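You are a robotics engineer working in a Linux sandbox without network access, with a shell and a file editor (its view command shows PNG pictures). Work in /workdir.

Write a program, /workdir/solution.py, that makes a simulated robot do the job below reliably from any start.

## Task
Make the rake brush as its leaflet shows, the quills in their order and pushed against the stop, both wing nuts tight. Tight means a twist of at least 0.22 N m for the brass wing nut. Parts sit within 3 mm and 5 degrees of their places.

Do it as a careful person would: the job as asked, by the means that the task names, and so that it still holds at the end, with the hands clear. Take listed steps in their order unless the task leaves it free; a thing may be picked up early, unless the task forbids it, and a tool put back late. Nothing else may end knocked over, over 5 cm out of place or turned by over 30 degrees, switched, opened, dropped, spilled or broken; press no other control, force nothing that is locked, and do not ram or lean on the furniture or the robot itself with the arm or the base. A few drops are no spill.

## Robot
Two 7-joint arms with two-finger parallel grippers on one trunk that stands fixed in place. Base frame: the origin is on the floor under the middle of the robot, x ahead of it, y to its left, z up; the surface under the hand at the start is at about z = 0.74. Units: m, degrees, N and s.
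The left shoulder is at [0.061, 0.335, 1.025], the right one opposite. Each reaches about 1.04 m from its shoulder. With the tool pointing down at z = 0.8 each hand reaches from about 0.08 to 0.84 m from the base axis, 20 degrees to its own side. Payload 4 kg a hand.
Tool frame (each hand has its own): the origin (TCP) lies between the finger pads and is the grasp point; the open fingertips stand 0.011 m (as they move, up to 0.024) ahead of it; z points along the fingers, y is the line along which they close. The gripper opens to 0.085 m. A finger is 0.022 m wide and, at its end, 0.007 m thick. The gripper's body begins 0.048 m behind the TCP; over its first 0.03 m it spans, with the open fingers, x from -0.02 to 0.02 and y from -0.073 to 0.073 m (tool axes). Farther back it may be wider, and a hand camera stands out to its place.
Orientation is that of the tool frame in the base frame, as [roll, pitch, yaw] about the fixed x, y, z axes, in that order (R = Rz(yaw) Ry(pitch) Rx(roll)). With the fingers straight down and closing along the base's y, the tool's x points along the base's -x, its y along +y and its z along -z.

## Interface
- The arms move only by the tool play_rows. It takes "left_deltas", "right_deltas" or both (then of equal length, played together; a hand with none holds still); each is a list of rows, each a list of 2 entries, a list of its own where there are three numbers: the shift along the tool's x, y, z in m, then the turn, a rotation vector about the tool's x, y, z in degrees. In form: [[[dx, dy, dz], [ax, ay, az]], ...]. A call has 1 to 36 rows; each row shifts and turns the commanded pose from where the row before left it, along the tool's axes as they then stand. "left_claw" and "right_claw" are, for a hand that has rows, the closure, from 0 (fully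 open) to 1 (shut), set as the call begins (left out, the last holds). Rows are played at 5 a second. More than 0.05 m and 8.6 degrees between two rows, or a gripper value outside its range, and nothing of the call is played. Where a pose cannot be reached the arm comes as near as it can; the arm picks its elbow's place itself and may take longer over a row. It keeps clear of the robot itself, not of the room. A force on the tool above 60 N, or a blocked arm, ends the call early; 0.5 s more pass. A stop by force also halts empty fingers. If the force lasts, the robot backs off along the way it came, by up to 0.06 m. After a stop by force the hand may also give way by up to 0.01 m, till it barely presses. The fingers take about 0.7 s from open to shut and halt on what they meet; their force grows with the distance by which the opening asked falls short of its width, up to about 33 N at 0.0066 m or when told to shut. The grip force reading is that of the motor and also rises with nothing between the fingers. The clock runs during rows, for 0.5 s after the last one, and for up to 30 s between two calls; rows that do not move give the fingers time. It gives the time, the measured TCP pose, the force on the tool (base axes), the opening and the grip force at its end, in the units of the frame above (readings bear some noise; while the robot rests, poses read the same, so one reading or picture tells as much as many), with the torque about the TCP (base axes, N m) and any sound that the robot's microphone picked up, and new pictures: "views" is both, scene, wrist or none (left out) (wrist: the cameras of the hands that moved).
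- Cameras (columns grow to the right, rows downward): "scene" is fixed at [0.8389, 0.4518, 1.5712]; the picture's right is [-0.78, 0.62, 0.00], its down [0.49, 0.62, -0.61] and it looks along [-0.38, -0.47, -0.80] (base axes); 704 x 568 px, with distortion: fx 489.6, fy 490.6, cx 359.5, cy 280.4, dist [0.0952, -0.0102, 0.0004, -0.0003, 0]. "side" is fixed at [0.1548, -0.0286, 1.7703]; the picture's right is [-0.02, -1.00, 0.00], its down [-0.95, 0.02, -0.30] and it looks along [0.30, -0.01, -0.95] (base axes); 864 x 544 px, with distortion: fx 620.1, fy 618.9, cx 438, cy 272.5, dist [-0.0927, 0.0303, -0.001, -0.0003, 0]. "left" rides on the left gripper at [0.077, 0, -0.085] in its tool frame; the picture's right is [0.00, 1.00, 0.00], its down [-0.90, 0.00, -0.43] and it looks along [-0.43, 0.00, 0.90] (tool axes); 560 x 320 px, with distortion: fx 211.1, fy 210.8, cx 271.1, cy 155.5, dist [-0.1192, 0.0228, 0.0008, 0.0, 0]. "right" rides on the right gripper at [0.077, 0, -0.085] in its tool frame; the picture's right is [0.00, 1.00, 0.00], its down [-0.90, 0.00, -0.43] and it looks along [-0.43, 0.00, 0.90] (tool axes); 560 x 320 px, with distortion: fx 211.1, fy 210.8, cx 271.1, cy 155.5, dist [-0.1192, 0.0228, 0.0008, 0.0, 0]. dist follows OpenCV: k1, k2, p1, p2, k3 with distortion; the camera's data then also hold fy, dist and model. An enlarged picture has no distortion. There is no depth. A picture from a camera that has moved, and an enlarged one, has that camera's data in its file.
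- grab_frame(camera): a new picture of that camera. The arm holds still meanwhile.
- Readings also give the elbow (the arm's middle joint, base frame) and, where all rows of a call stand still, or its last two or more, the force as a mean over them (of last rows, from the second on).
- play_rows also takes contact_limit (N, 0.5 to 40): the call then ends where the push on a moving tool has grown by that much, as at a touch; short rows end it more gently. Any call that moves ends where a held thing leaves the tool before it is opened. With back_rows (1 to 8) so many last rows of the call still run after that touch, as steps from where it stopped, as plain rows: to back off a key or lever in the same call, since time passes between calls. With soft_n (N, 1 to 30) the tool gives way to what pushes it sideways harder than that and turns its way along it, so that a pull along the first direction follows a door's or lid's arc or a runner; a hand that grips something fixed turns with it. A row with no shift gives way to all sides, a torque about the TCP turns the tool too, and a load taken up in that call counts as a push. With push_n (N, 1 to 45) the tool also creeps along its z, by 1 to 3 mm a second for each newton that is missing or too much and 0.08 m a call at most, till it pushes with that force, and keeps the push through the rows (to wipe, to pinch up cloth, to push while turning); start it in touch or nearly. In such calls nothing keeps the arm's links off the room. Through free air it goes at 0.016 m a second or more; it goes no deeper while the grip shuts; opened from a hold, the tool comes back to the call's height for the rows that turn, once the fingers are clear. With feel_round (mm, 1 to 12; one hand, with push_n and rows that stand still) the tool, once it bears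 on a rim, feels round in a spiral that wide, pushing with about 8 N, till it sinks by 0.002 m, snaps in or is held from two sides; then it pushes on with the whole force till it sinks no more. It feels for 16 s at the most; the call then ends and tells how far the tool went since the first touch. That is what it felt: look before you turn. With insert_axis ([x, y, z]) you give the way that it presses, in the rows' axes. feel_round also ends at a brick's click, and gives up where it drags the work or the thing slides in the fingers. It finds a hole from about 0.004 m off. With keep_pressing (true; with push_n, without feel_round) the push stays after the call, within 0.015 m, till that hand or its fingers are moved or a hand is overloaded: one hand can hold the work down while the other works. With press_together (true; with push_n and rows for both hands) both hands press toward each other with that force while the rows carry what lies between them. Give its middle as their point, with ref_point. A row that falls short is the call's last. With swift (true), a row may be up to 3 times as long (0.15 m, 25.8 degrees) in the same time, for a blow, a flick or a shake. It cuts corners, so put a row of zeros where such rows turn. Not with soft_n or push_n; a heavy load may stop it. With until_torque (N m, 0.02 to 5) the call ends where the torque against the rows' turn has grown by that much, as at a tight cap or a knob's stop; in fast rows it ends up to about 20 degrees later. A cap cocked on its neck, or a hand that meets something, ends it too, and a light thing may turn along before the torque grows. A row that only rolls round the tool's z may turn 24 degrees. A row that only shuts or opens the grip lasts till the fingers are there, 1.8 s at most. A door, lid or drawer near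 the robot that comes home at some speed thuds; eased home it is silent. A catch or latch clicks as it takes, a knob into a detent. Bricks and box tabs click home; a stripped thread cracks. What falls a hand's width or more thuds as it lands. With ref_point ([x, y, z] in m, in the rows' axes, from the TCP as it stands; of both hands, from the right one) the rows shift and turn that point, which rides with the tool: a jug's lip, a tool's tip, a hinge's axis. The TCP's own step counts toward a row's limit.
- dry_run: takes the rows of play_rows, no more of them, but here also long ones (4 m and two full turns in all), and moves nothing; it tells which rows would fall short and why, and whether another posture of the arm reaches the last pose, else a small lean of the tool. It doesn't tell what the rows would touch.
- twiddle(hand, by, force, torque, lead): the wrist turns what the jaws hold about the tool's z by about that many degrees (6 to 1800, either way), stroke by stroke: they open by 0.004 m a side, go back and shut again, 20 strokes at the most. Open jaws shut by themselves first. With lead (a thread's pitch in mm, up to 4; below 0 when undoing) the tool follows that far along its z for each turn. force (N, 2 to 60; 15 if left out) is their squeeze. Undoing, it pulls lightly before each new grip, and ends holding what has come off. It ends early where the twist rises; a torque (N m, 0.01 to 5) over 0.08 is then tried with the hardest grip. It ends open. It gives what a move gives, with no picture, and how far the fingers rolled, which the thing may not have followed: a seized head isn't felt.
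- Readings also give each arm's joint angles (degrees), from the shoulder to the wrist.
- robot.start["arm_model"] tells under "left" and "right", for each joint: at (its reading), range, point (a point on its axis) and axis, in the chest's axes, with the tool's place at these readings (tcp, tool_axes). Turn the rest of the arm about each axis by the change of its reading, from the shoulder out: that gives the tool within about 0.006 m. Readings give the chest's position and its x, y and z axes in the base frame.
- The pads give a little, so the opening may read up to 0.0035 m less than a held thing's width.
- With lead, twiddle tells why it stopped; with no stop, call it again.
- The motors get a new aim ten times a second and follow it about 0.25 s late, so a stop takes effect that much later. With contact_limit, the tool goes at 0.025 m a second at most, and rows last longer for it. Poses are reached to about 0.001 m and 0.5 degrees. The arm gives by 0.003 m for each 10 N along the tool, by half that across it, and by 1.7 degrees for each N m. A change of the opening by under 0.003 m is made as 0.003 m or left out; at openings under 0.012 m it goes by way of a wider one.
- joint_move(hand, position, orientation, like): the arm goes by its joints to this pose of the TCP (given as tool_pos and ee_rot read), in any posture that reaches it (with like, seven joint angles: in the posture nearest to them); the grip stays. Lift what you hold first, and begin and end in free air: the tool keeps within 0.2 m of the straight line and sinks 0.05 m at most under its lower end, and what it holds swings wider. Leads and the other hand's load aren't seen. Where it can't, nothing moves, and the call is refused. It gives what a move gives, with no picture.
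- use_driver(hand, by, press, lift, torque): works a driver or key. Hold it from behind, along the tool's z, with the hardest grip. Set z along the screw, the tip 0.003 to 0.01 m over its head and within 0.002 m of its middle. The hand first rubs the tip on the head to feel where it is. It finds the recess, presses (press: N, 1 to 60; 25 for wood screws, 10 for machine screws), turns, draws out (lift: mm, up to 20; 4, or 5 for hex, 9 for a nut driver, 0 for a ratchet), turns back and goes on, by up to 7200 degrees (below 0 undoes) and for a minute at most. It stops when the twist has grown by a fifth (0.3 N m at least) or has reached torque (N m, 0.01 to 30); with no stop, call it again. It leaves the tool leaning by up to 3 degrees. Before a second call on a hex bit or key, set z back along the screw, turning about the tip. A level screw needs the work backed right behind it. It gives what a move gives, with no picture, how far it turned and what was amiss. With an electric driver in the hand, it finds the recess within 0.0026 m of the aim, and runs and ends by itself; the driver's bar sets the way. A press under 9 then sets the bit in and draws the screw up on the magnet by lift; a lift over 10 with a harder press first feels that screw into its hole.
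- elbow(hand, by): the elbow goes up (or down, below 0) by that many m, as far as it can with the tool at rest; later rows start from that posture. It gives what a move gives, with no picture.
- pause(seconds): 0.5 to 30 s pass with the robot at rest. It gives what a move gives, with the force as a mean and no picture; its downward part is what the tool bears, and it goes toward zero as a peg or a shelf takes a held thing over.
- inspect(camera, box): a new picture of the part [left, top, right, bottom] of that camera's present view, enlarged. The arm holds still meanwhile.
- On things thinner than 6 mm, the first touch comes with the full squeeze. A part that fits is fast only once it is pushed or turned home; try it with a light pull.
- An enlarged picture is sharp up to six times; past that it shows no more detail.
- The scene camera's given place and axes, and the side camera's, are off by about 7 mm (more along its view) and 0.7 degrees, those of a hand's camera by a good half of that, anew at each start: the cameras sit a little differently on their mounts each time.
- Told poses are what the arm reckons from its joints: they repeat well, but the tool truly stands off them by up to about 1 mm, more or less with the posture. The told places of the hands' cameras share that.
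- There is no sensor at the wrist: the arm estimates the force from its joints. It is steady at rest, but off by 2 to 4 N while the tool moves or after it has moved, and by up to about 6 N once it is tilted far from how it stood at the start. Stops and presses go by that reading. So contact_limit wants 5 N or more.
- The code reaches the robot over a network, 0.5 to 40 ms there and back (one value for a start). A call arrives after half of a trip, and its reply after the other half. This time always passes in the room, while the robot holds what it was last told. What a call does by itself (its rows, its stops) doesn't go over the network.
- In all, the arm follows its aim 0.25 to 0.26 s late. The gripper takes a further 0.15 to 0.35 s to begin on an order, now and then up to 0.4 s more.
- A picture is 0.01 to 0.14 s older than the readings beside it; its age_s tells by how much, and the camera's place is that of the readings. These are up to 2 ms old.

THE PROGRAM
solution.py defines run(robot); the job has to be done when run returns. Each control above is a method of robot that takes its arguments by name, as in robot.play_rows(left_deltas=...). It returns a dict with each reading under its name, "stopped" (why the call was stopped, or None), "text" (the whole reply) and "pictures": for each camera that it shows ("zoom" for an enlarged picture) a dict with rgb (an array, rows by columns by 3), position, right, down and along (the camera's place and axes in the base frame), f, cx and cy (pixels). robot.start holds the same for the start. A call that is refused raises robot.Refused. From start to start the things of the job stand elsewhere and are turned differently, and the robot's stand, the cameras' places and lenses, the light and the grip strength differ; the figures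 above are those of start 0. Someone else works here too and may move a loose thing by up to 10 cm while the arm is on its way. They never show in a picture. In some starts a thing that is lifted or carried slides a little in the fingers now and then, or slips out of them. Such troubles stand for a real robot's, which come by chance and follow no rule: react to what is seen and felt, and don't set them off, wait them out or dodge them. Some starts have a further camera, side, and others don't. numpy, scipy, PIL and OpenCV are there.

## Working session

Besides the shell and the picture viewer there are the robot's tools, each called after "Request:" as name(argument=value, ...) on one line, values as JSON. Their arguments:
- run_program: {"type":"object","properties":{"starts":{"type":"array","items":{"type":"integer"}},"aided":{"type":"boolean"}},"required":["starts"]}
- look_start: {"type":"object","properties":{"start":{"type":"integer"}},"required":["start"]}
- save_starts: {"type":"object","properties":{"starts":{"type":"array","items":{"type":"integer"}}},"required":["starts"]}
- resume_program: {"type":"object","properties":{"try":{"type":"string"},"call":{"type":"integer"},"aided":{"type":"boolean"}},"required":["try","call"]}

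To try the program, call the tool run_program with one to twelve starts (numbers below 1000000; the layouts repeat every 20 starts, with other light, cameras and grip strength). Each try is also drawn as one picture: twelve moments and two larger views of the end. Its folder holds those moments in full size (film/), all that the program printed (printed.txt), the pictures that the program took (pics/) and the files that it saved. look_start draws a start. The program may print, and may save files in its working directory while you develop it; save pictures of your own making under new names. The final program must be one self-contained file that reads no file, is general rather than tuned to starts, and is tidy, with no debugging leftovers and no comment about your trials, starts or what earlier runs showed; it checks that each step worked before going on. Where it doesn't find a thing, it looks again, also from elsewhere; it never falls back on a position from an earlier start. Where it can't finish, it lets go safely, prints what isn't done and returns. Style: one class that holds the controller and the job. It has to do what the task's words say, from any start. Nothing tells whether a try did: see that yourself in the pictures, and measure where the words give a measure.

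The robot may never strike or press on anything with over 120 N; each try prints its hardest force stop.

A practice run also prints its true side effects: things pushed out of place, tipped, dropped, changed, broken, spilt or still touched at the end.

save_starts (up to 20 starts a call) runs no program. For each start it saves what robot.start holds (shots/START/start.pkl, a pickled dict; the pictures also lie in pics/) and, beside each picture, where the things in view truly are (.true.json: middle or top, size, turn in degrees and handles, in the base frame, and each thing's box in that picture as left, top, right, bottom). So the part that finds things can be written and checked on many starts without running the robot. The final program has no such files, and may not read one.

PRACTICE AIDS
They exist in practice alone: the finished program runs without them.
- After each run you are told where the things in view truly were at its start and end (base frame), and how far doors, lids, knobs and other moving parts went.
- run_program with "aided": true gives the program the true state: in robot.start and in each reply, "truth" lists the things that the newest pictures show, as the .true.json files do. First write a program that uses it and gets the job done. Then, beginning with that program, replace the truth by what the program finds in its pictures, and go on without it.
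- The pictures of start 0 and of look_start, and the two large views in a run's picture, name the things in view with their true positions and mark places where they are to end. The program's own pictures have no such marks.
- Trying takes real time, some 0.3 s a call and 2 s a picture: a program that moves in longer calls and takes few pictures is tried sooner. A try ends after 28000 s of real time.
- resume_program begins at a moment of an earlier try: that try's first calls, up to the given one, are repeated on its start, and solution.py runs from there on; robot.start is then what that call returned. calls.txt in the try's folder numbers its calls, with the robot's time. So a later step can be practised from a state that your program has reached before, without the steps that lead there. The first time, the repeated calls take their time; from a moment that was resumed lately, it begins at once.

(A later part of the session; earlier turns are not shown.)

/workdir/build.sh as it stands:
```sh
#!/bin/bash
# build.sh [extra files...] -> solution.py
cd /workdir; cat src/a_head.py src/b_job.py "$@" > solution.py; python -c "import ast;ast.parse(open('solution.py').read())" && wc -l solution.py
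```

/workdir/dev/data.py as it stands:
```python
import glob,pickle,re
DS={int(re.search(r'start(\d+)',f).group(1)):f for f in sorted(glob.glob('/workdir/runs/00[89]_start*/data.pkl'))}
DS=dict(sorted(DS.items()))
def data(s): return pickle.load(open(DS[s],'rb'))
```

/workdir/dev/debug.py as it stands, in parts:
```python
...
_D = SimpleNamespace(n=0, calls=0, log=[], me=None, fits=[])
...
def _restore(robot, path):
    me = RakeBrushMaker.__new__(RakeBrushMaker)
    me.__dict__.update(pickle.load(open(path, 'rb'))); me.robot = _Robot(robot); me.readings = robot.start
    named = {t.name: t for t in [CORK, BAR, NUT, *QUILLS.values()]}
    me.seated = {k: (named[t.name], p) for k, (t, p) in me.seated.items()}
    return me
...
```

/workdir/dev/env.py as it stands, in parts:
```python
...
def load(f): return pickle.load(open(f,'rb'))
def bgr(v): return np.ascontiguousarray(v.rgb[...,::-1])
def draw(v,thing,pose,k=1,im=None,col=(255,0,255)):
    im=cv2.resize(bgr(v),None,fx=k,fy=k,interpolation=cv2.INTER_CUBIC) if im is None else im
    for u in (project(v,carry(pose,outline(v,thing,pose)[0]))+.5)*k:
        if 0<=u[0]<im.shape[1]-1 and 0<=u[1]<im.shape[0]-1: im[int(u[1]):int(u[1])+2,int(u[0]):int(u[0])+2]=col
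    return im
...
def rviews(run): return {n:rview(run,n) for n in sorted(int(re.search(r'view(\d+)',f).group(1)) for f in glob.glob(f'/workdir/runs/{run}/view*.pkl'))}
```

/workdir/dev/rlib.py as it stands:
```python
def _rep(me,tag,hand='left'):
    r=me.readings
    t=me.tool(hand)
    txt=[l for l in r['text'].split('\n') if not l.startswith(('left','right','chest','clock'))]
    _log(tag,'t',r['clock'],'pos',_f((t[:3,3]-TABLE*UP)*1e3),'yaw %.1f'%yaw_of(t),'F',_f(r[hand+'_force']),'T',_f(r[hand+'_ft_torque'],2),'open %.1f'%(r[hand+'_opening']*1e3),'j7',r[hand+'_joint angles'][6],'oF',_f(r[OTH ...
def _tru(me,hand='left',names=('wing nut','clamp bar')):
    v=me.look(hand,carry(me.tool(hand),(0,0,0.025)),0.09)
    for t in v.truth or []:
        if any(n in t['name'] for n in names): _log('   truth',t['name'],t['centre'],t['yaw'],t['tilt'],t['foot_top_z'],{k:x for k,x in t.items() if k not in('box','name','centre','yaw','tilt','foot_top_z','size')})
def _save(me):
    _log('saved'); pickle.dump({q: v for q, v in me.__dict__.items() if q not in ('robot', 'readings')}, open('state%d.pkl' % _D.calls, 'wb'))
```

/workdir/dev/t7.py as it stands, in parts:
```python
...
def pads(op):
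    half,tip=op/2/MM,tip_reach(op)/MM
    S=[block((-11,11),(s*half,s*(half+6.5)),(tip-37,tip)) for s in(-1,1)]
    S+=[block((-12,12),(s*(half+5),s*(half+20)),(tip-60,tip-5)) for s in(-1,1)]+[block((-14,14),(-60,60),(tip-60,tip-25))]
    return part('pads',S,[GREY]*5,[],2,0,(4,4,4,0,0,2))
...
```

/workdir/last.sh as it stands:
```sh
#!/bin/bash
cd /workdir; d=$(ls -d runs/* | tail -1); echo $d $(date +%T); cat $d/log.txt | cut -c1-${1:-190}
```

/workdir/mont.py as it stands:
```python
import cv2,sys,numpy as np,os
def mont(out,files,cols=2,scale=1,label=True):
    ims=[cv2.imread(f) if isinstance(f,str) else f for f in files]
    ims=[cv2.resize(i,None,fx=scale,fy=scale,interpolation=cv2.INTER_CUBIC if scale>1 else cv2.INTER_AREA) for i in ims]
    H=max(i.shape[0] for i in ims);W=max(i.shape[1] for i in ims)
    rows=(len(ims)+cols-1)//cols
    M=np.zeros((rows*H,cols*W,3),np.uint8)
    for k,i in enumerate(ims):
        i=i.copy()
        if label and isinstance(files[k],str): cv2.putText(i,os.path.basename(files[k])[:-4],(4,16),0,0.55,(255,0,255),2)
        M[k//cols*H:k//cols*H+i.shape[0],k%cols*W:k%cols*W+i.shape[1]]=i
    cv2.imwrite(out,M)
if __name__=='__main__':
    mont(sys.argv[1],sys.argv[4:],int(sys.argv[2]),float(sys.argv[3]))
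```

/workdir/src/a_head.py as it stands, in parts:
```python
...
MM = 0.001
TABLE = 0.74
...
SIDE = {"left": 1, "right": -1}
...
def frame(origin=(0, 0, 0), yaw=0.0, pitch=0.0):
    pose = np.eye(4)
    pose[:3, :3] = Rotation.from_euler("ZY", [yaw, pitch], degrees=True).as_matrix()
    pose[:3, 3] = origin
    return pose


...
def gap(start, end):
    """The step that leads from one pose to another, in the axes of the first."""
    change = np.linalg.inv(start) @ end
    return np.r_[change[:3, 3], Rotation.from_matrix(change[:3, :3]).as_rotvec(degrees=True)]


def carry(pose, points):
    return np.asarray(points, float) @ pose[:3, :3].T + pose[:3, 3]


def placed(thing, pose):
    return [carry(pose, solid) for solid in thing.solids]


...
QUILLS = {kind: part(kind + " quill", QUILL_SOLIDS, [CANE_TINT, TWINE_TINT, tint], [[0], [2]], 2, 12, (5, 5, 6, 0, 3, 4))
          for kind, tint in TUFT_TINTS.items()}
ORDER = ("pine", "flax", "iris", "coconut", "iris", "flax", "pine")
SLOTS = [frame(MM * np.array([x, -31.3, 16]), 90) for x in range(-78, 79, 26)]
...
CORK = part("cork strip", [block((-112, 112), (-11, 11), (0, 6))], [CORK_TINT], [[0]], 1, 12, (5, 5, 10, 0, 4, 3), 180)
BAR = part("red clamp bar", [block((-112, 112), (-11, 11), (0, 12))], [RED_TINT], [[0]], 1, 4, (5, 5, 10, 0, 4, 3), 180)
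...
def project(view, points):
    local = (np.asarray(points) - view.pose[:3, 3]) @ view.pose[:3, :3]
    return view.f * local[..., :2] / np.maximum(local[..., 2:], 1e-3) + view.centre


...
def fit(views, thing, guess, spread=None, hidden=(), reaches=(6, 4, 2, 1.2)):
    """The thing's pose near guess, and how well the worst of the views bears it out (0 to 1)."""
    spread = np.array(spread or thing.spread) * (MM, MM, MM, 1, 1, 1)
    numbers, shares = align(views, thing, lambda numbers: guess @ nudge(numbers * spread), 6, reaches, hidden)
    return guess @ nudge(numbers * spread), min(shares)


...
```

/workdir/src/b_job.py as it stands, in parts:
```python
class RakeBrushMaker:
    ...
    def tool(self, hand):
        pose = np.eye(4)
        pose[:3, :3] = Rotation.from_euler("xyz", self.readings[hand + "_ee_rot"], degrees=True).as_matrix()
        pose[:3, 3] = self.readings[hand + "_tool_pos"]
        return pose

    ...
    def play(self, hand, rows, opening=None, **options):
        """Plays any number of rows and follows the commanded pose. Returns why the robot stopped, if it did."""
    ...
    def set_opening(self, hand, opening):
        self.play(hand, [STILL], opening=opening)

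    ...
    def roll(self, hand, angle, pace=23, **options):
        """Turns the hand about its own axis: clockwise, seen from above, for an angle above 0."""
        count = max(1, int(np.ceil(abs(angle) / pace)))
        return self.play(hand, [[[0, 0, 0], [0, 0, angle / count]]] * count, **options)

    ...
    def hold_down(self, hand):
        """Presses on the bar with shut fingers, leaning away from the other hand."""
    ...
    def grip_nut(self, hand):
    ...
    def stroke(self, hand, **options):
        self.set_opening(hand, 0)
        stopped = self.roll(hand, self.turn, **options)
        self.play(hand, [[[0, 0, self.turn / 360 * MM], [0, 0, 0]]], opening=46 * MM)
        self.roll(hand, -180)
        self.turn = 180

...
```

```bash
cd /workdir
ls -l --time-style=full-iso runs/021_start0/ | awk '{print $7,$9}' | sort | cut -c1-8,19- | grep -v fit0; nproc
cat > dev/r1.py <<'E'
def _main(robot):
    me=_restore(robot,'/workdir/runs/019_start0/state225.pkl'); _D.calls=277
    me.aim={h:me.tool(h) for h in SIDE}; me.at_home=set(); me.paddle=frame((0.5437,-0.0302,TABLE),-100.1)
    h='right'
    me.loads[h]=None
    me.hold_down('left'); me.loads.pop(h)
    me.grip_nut(h); left=(41-39.2)*360
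    while left>90:
        left-=me.turn; me.stroke(h)
    for k in range(5):
        me.set_opening(h,0)
        if me.roll(h,180,5,until_torque=0.5): break
        me.play(h, [[[0, 0, 0.5 * MM], [0, 0, 0]]], opening=46 * MM); me.roll(h,-180)
    _tru(me,h)
    for i in range(14):
        me.roll(h,4,2)
        if i%5==4: _tru(me,h)
    _tru(me,h)
E
./build.sh dev/debug.py dev/rlib.py dev/r1.py
```

```text
 
00:00:00 calls.txt
00:00:00 film.png
06:53:33 solution.py
06:53:33 printed.txt
07:01:23 view284.pkl
07:08:29 view327.pkl
07:08:29 state327.pkl
07:09:49 view341.pkl
07:11:22 view357.pkl
07:13:18 view373.pkl
07:15:22 view389.pkl
07:17:05 pics
07:17:05 view405.pkl
07:17:30 text.txt
07:17:30 log.txt
07:17:30 fits.pkl
07:19:00 film
2
1000 solution.py
```

Request:
resume_program(try="020_start0", call=277, aided=true)

```text
start 0: the program ran to its end; ended at 586 s after 47 calls; force stops 0; side effects: rake bar is still touched; rake nut is still touched; picture: runs/022_start0/film.png
truly, at the start (base frame, m): rake brush paddle middle [0.496, -0.022, 0.764], turned -100.0 degrees; pine needle quill middle [0.471, -0.282, 0.752], turned -2.0 degrees; flax quill middle [0.622, -0.287, 0.752], turned -2.0 degrees; iris leaf quill middle [0.395, -0.28, 0.752], turned -2.0 degrees; coconut fibre quill middle [0.584, -0.286, 0.752], turned -2.0 degrees; iris leaf quill middle [0.508, -0.284, 0.752], turned -2.0 degrees; flax quill middle [0.434, -0.281, 0.752], turned 178.0 degrees; pine needle quill middle [0.548, -0.285, 0.752], turned 178.0 degrees; cork strip middle [0.481, 0.167, 0.755], turned 5.0 degrees; red clamp bar middle [0.612, 0.309, 0.746], turned -177.0 degrees; brass wing nut middle [0.345, 0.052, 0.747], turned 160.0 degrees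; brass wing nut middle [0.34, -0.024, 0.747], turned 81.0 degrees; quill rest middle [0.51, -0.257, 0.745], turned -92.0 degrees; bar rest middle [0.479, 0.194, 0.746], turned -85.0 degrees; purple paint pan middle [0.557, -0.498, 0.748], turned -90.0 degrees; black paint pan middle [0.619, -0.498, 0.748], turned -90.0 degrees
truly, at the end (base frame, m): rake brush paddle middle [0.491, -0.015, 0.764], turned -102.0 degrees; pine needle quill middle [0.57, -0.111, 0.755], turned -101.0 degrees; flax quill middle [0.575, -0.085, 0.756], turned -102.0 degrees; iris leaf quill middle [0.58, -0.06, 0.756], turned -101.0 degrees; coconut fibre quill middle [0.585, -0.035, 0.756], turned -102.0 degrees; iris leaf quill middle [0.591, -0.009, 0.756], turned -102.0 degrees; flax quill middle [0.596, 0.016, 0.756], turned -102.0 degrees; pine needle quill middle [0.602, 0.042, 0.756], turned -102.0 degrees; cork strip middle [0.554, -0.029, 0.765], turned -101.0 degrees; red clamp bar middle [0.554, -0.029, 0.773], turned 78.0 degrees; brass wing nut middle [0.575, 0.07, 0.794], turned -63.0 degrees; brass wing nut middle [0.533, -0.126, 0.787], turned 77.0 degrees; quill rest middle [0.519, -0.257, 0.745], turned -92.0 degrees; bar rest middle [0.479, 0.194, 0.746], turned -85.0 degrees; rake brush leaflet middle [0.795, -0.012, 0.873], turned -81.0 degrees; purple paint pan middle [0.557, -0.498, 0.748], turned -90.0 degrees
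```

```bash
cd /workdir && ./last.sh 220 | grep -v 'share 0.[0-4]' | grep -v 'roll -180' | sed 's/ t [0-9.]* pos [0-9.]* [0-9.-]*//'
```

```text
runs/022_start0 07:28:51
[279] move left miss -0.0 -0.5 0.1 -0.1 0.1 0.2 F 0.4 1.8 -1.1 j -6 57 -34 85 -11 41 94
[280] hold 65.1 yaw 79.6 F -1.5 3.4 14.8 T -0.43 0.02 -0.10 open 0.0 j7 94.3 oF -1.0 -0.6 -0.7 []
[282] fit001 paddle views [282] share 0.98 d -0.2 0.2 0.0 0.0 0.0 -0.0 at 543.9 -30.0 0.0 yaw -100.1 lean 0.0
[282] fit002 wing nut views [282] share 1.00 d -0.0 0.0 -1.7 0.0 0.0 35.2 at 526.4 -128.5 41.3 yaw -64.9 lean 0.0
[282] fit003 wing nut views [282] share 1.00 d -0.0 0.0 -1.9 0.0 0.0 5.8 at 526.4 -128.4 41.1 yaw -64.3 lean 0.0
[282] fit004 wing nut views [282] share 1.00 d -0.0 0.0 -1.9 0.0 0.0 -23.8 at 526.4 -128.4 41.1 yaw -63.9 lean 0.0
[284] move right miss -0.2 -0.2 0.6 -0.3 0.1 0.3 F -0.3 -0.3 1.3 j 8 45 -25 91 24 49 -18
[285] opening right 0.0 -> 14.1
[286] roll 100 70.8 yaw 104.7 F -1.6 -3.8 0.2 T 0.10 0.17 0.19 open 14.1 j7 -67.6 oF -1.4 3.3 14.9 []
[289] opening right 0.0 -> 14.1
[290] roll 180 70.1 yaw 104.5 F -2.3 -5.3 0.4 T 0.22 0.26 -0.06 open 14.1 j7 -52.7 oF -1.3 3.1 14.6 []
[293] opening right 0.0 -> 14.1
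[294] roll 180 69.9 yaw 104.8 F -3.2 -4.5 -0.1 T 0.05 0.14 0.16 open 14.1 j7 -52.2 oF -1.0 3.2 14.4 []
[297] opening right 0.0 -> 14.1
[298] roll 180 69.4 yaw 104.8 F -1.2 -1.8 -0.5 T -0.02 0.21 0.12 open 14.1 j7 -52.2 oF -0.5 3.2 14.5 []
[301] opening right 0.0 -> 14.1
[302] roll 180 68.6 yaw 105.0 F -2.1 -2.0 -1.3 T -0.04 0.10 0.24 open 13.7 j7 -108.2 oF -0.4 3.2 14.5 []
[305] opening right 0.0 -> 13.7
[306] STOP play_rows stopped in row 12 (right hand): the torque grew by the amount asked; the commanded pose is now the measured one
[306] roll 180 67.7 yaw -127.0 F -2.1 0.5 -0.4 T 0.03 0.25 0.29 open 14.1 j7 -15.4 oF -0.3 3.0 14.7 ['stopped in row 12 (right hand): the torq']
[307]    truth red clamp bar [0.544, -0.031, 0.774] 79.0 1 [0.766, 0.781] {}
[307]    truth brass wing nut [0.562, 0.068, 0.794] -62.0 0 [0.785, 0.803] {}
[307]    truth brass wing nut [0.525, -0.128, 0.787] 78.0 0 [0.778, 0.797] {}
[308] roll 4 67.7 yaw -129.6 F -4.1 -1.0 0.9 T 0.20 0.09 1.11 open 14.7 j7 -17.5 oF -0.2 3.1 14.5 []
[309] roll 4 67.8 yaw -132.9 F -4.8 -1.5 0.6 T 0.23 0.23 1.34 open 15.5 j7 -20.7 oF 1.5 1.6 14.1 []
[310] roll 4 67.8 yaw -136.6 F -6.0 -0.8 1.8 T 0.25 -0.06 1.33 open 17.6 j7 -24.2 oF 1.6 1.5 13.9 []
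[311] roll 4 67.6 yaw -140.6 F -6.9 -0.7 1.0 T 0.21 0.52 1.35 open 19.1 j7 -28.2 oF 1.9 1.5 13.5 []
[312] roll 4 67.6 yaw -144.4 F -7.7 -0.6 1.6 T 0.30 0.45 1.52 open 20.8 j7 -31.5 oF 4.2 0.3 12.3 []
[313]    truth red clamp bar [0.546, -0.03, 0.774] 76.0 1 [0.766, 0.781] {}
[313]    truth brass wing nut [0.571, 0.067, 0.794] -65.0 0 [0.785, 0.803] {}
[313]    truth brass wing nut [0.521, -0.126, 0.787] 74.0 0 [0.778, 0.797] {}
[314] roll 4 67.2 yaw -147.7 F -7.9 0.7 2.7 T 0.10 0.19 1.94 open 22.9 j7 -34.9 oF 4.1 0.3 13.3 []
[315] roll 4 67.3 yaw -151.1 F -9.5 1.8 2.6 T -0.04 0.32 2.15 open 23.9 j7 -37.8 oF 5.5 0.4 14.0 []
[316] roll 4 67.0 yaw -157.4 F -11.9 -0.7 2.8 T 0.04 0.15 0.96 open 26.5 j7 -43.2 oF 6.3 0.3 13.0 []
[317] roll 4 66.8 yaw -161.6 F -9.8 -0.9 -0.3 T -0.15 0.15 0.95 open 27.3 j7 -46.8 oF 6.3 1.3 13.3 []
[318] roll 4 66.6 yaw -165.7 F -10.4 -0.5 -0.2 T 0.14 0.25 0.90 open 28.3 j7 -50.9 oF 6.2 1.6 13.6 []
[319]    truth red clamp bar [0.55, -0.03, 0.773] 76.0 1 [0.766, 0.781] {}
[319]    truth brass wing nut [0.576, 0.067, 0.794] -66.0 0 [0.785, 0.803] {}
[319]    truth brass wing nut [0.524, -0.126, 0.788] 74.0 0 [0.779, 0.797] {}
[320] roll 4 66.5 yaw -169.7 F -9.6 -3.5 1.4 T 0.19 0.54 0.91 open 29.2 j7 -54.5 oF 6.5 1.7 13.4 []
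[321] roll 4 66.6 yaw -174.7 F -8.3 -5.5 -0.3 T 0.08 0.17 0.40 open 23.1 j7 -58.2 oF 6.0 3.4 14.4 []
[322] roll 4 66.5 yaw -178.7 F -7.3 -3.0 0.4 T 0.21 0.29 0.30 open 23.1 j7 -61.9 oF 6.0 3.3 14.3 []
[323] roll 4 66.5 yaw 177.1 F -7.2 -2.2 1.2 T -0.11 0.39 0.28 open 23.5 j7 -65.4 oF 6.1 3.3 14.2 []
[324]    truth red clamp bar [0.554, -0.029, 0.773] 78.0 1 [0.766, 0.781] {}
[324]    truth brass wing nut [0.575, 0.07, 0.794] -63.0 0 [0.785, 0.803] {}
[324]    truth brass wing nut [0.533, -0.126, 0.787] 77.0 0 [0.778, 0.797] {}
```

```bash
cd /workdir
python - <<'E'
import json,glob,os
for s in range(20):
    T={}
    for f in glob.glob(f'shots/{s}/**/*.true.json',recursive=True):
        d=json.load(open(f)); d=d if isinstance(d,list) else d.get('things',d)
        for t in d: T[(t['name'],tuple(t.get('centre',t.get('top'))))]=t
    print(s,' | '.join('%s %s y%.0f t%s z%s'%(k[0][-3:],k[1][:2],t['yaw'],t.get('tilt'),t.get('foot_top_z')) for k,t in T.items() if 'wing' in k[0] or 'clamp' in k[0]))
E
ls runs/012_start0/view* | tail -12; cat runs/012_start0/printed.txt | head -12
```

```text
0 bar (0.612, 0.309) y-177 t0 z[0.74, 0.752] | nut (0.345, 0.052) y160 t90 z[0.74, 0.754] | nut (0.34, -0.024) y81 t90 z[0.74, 0.754]
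1 bar (0.565, 0.037) y-84 t0 z[0.74, 0.752] | nut (0.389, 0.139) y-142 t90 z[0.74, 0.754] | nut (0.276, -0.13) y53 t90 z[0.74, 0.754]
2 bar (0.455, 0.379) y12 t0 z[0.74, 0.752] | nut (0.345, 0.114) y-26 t90 z[0.74, 0.754] | nut (0.546, -0.124) y-106 t0 z[0.74, 0.758]
3 bar (0.52, 0.164) y17 t0 z[0.74, 0.752] | nut (0.291, -0.055) y-72 t90 z[0.74, 0.754] | nut (0.294, -0.201) y-40 t90 z[0.74, 0.754]
4 bar (0.496, 0.296) y-42 t0 z[0.74, 0.752] | nut (0.352, 0.13) y39 t90 z[0.74, 0.754] | nut (0.426, -0.144) y-36 t0 z[0.74, 0.758]
5 bar (0.453, 0.279) y-34 t5 z[0.74, 0.768] | nut (0.343, 0.084) y59 t90 z[0.74, 0.754] | nut (0.325, -0.152) y57 t90 z[0.74, 0.754]
6 bar (0.603, 0.24) y6 t0 z[0.752, 0.764] | nut (0.419, 0.073) y52 t90 z[0.74, 0.754] | nut (0.426, 0.003) y-76 t90 z[0.74, 0.754]
7 bar (0.505, 0.265) y-59 t4 z[0.74, 0.766] | nut (0.336, 0.042) y132 t90 z[0.74, 0.754] | nut (0.344, -0.056) y-82 t90 z[0.74, 0.754]
8 bar (0.573, 0.355) y-5 t0 z[0.74, 0.752] | nut (0.358, 0.051) y-94 t0 z[0.74, 0.758] | nut (0.304, 0.026) y-71 t0 z[0.74, 0.758]
9 bar (0.615, 0.348) y41 t0 z[0.74, 0.752] | nut (0.449, 0.167) y51 t90 z[0.74, 0.754] | nut (0.446, -0.024) y-56 t0 z[0.74, 0.758]
10 bar (0.644, 0.191) y18 t0 z[0.74, 0.752] | nut (0.459, 0.11) y69 t90 z[0.74, 0.754] | nut (0.434, -0.078) y95 t90 z[0.74, 0.754]
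11 bar (0.542, 0.244) y139 t0 z[0.74, 0.752] | nut (0.346, -0.086) y-60 t0 z[0.74, 0.758] | nut (0.409, -0.169) y-90 t90 z[0.74, 0.754]
12 bar (0.666, 0.215) y172 t0 z[0.74, 0.752] | nut (0.349, -0.057) y-26 t90 z[0.74, 0.754] | nut (0.402, -0.218) y-158 t90 z[0.74, 0.754]
13 bar (0.436, 0.305) y6 t0 z[0.74, 0.752] | nut (0.315, 0.059) y136 t90 z[0.74, 0.754] | nut (0.289, -0.126) y88 t90 z[0.74, 0.754]
14 bar (0.556, 0.388) y-19 t0 z[0.74, 0.752] | nut (0.513, 0.114) y-73 t0 z[0.74, 0.758] | nut (0.498, -0.122) y-173 t90 z[0.74, 0.754]
15 bar (0.483, 0.205) y-152 t4 z[0.74, 0.766] | nut (0.344, -0.01) y-148 t90 z[0.74, 0.754] | nut (0.344, -0.22) y-138 t90 z[0.74, 0.754]
16 bar (0.569, 0.299) y169 t0 z[0.74, 0.752] | nut (0.406, 0.12) y85 t90 z[0.74, 0.754] | nut (0.452, -0.118) y-44 t0 z[0.74, 0.758]
17 bar (0.596, 0.206) y27 t0 z[0.74, 0.752] | nut (0.381, -0.093) y165 t90 z[0.74, 0.754] | nut (0.352, -0.214) y2 t90 z[0.74, 0.754]
18 bar (0.42, 0.196) y159 t0 z[0.74, 0.752] | nut (0.25, 0.097) y173 t90 z[0.74, 0.754] | nut (0.256, -0.03) y-7 t90 z[0.74, 0.754]
19 bar (0.575, 0.307) y9 t0 z[0.752, 0.764] | nut (0.341, 0.045) y73 t90 z[0.74, 0.754] | nut (0.353, -0.06) y-85 t90 z[0.74, 0.754]
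runs/012_start0/view60.pkl
runs/012_start0/view62.pkl
runs/012_start0/view66.pkl
runs/012_start0/view72.pkl
runs/012_start0/view74.pkl
runs/012_start0/view76.pkl
runs/012_start0/view8.pkl
runs/012_start0/view80.pkl
runs/012_start0/view86.pkl
runs/012_start0/view88.pkl
runs/012_start0/view90.pkl
runs/012_start0/view94.pkl
quill 0 [ 0.8  0.7  0.   0.   0.  -0.8]
quill 1 [ 1.2  0.5  0.   0.   0.  -0.5]
quill 2 [ 1.1  0.9  0.   0.   0.  -0.3]
quill 3 [1.1 0.4 0.  0.  0.  0.1]
quill 4 [ 1.3 -0.5  0.   0.   0.   0.9]
quill 5 [ 1.1 -0.5  0.   0.   0.   0.7]
quill 6 [ 1.2 -0.4  0.   0.   0.   0.4]
cork strip 0.7741935483870968 [ 0.3  0.1  0.4  0.  -0.1 -0. ]
red clamp bar 1.0 [-0.5 -0.   0.   0.  -0.6  0. ]
Setback: the wing nut is not to be seen
Traceback (most recent call last):
  File "solution.py", line 885, in run
```

```bash
cd /workdir && grep -n 'quill views' runs/012_start0/log.txt | tail -4 | cut -c1-170; grep '==' runs/012_start0/log.txt | tail -5; python - <<'E'
exec(open('/workdir/dev/env.py').read())
F=load('runs/012_start0/fits.pkl')
pad={ns[0]:pose for ns,name,guess,a,k,pose,share in F if name=='paddle'}
ns=sorted(pad); print(ns)
V=rviews('012_start0')
def check(n,hid):
    v=V[n]; P=pad[n]
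    hidden=sum([placed(t,P@frame((0,0,z*MM))) for t,z in hid],[])
    for s in range(7):
        p,sh=fit([v],QUILLS[ORDER[s]],P@SLOTS[s],(4,2,0,0,0,2),hidden)
        print(n,s,'%.2f'%sh,np.round(gap(P@SLOTS[s],p)[[0,1,5]]*(1e3,1e3,1),1),end=' | ')
    print()
for n,hid in ((ns[-1],[(CORK,22),(BAR,28)]),(ns[-4],[(CORK,22)]),(ns[-7],[]),(ns[5],[])): check(n,hid)
n=ns[-7]; v=V[n]; P=pad[n]
im=None
for s in range(7): im=draw(v,QUILLS[ORDER[s]],P@SLOTS[s],4,im)
u=project(v,carry(P,(0,-0.03,0.016)))*4
raw=cv2.resize(bgr(v),None,fx=4,fy=4,interpolation=cv2.INTER_CUBIC)
x0,y0=int(u[0]-700),int(u[1]-120)
cv2.imwrite('v/m.png',np.vstack([raw[y0:y0+240,x0:x0+1400],im[y0:y0+240,x0:x0+1400],im[y0-480:y0-180,x0:x0+1400]]))
E
```

```text
72:[116] fit037 pine quill views [116] share 0.97 d 0.3 0.1 0.1 -0.0 -0.0 0.4 at 482.1 -218.3 12.1 yaw -91.6 lean 0.0
73:[118] fit038 pine quill views [116, 118] share 0.92 d 0.4 0.5 1.0 -0.0 -0.4 0.1 at 482.5 -218.7 13.1 yaw -91.5 lean 0.4
76:[122] fit039 pine quill views [122] share 0.70 d 1.6 1.2 -0.0 0.0 0.0 0.2 at 502.1 -100.8 37.7 yaw -8.6 lean 0.0
81:[128] fit042 pine quill views [128] share 0.95 d 1.2 -0.4 0.0 0.0 0.0 0.4 at 497.9 -101.6 16.0 yaw -9.6 lean 0.0
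[100] == lay_quill 5
[114] == lay_quill 6
[128] == lay_strip cork strip 22
[145] == lay_strip red clamp bar 28
[160] == start_nut left
[38, 44, 52, 58, 66, 72, 80, 86, 94, 100, 108, 114, 122, 128, 138, 140, 145, 153, 155, 160]
160 0 0.88 [0.4 0.6 0.1] | 160 1 0.92 [ 1.2  0.5 -0.5] | 160 2 0.90 [ 0.8  0.7 -0.3] | 160 3 0.92 [0.9 0.3 0.2] | 160 4 0.92 [ 0.9 -0.1  0.6] | 160 5 0.88 [ 0.8 -0.3  0.6] | 160 6 0.91 [ 0.9 -0.2  0.4] | 
145 0 0.89 [0.5 0.7 0. ] | 145 1 0.92 [ 0.9  0.5 -0.6] | 145 2 0.89 [ 0.7  0.7 -0.3] | 145 3 0.86 [0.3 0.4 0.2] | 145 4 0.89 [ 0.7 -0.5  0.9] | 145 5 0.89 [ 0.7 -0.5  0.6] | 145 6 0.91 [ 0.5 -0.3  0.3] | 
128 0 0.91 [0.3 0.7 0.1] | 128 1 0.93 [ 1.1  0.5 -0.4] | 128 2 0.92 [ 0.2  0.9 -0.2] | 128 3 0.89 [0.4 0.5 0.1] | 128 4 0.91 [ 0.6 -0.6  0.9] | 128 5 0.93 [ 0.8 -0.5  0.6] | 128 6 0.95 [ 0.6 -0.4  0.4] | 
72 0 0.91 [0.8 0.7 0.1] | 72 1 0.97 [ 0.8  0.4 -0.6] | 72 2 0.95 [ 0.4  0.9 -0.3] | 72 3 0.00 [ 0. -0. -0.] | 72 4 0.01 [-0.   0.4  0.5] | 72 5 0.00 [ 0. -0. -0.] | 72 6 0.00 [ 0.  0. -0.] | 
```

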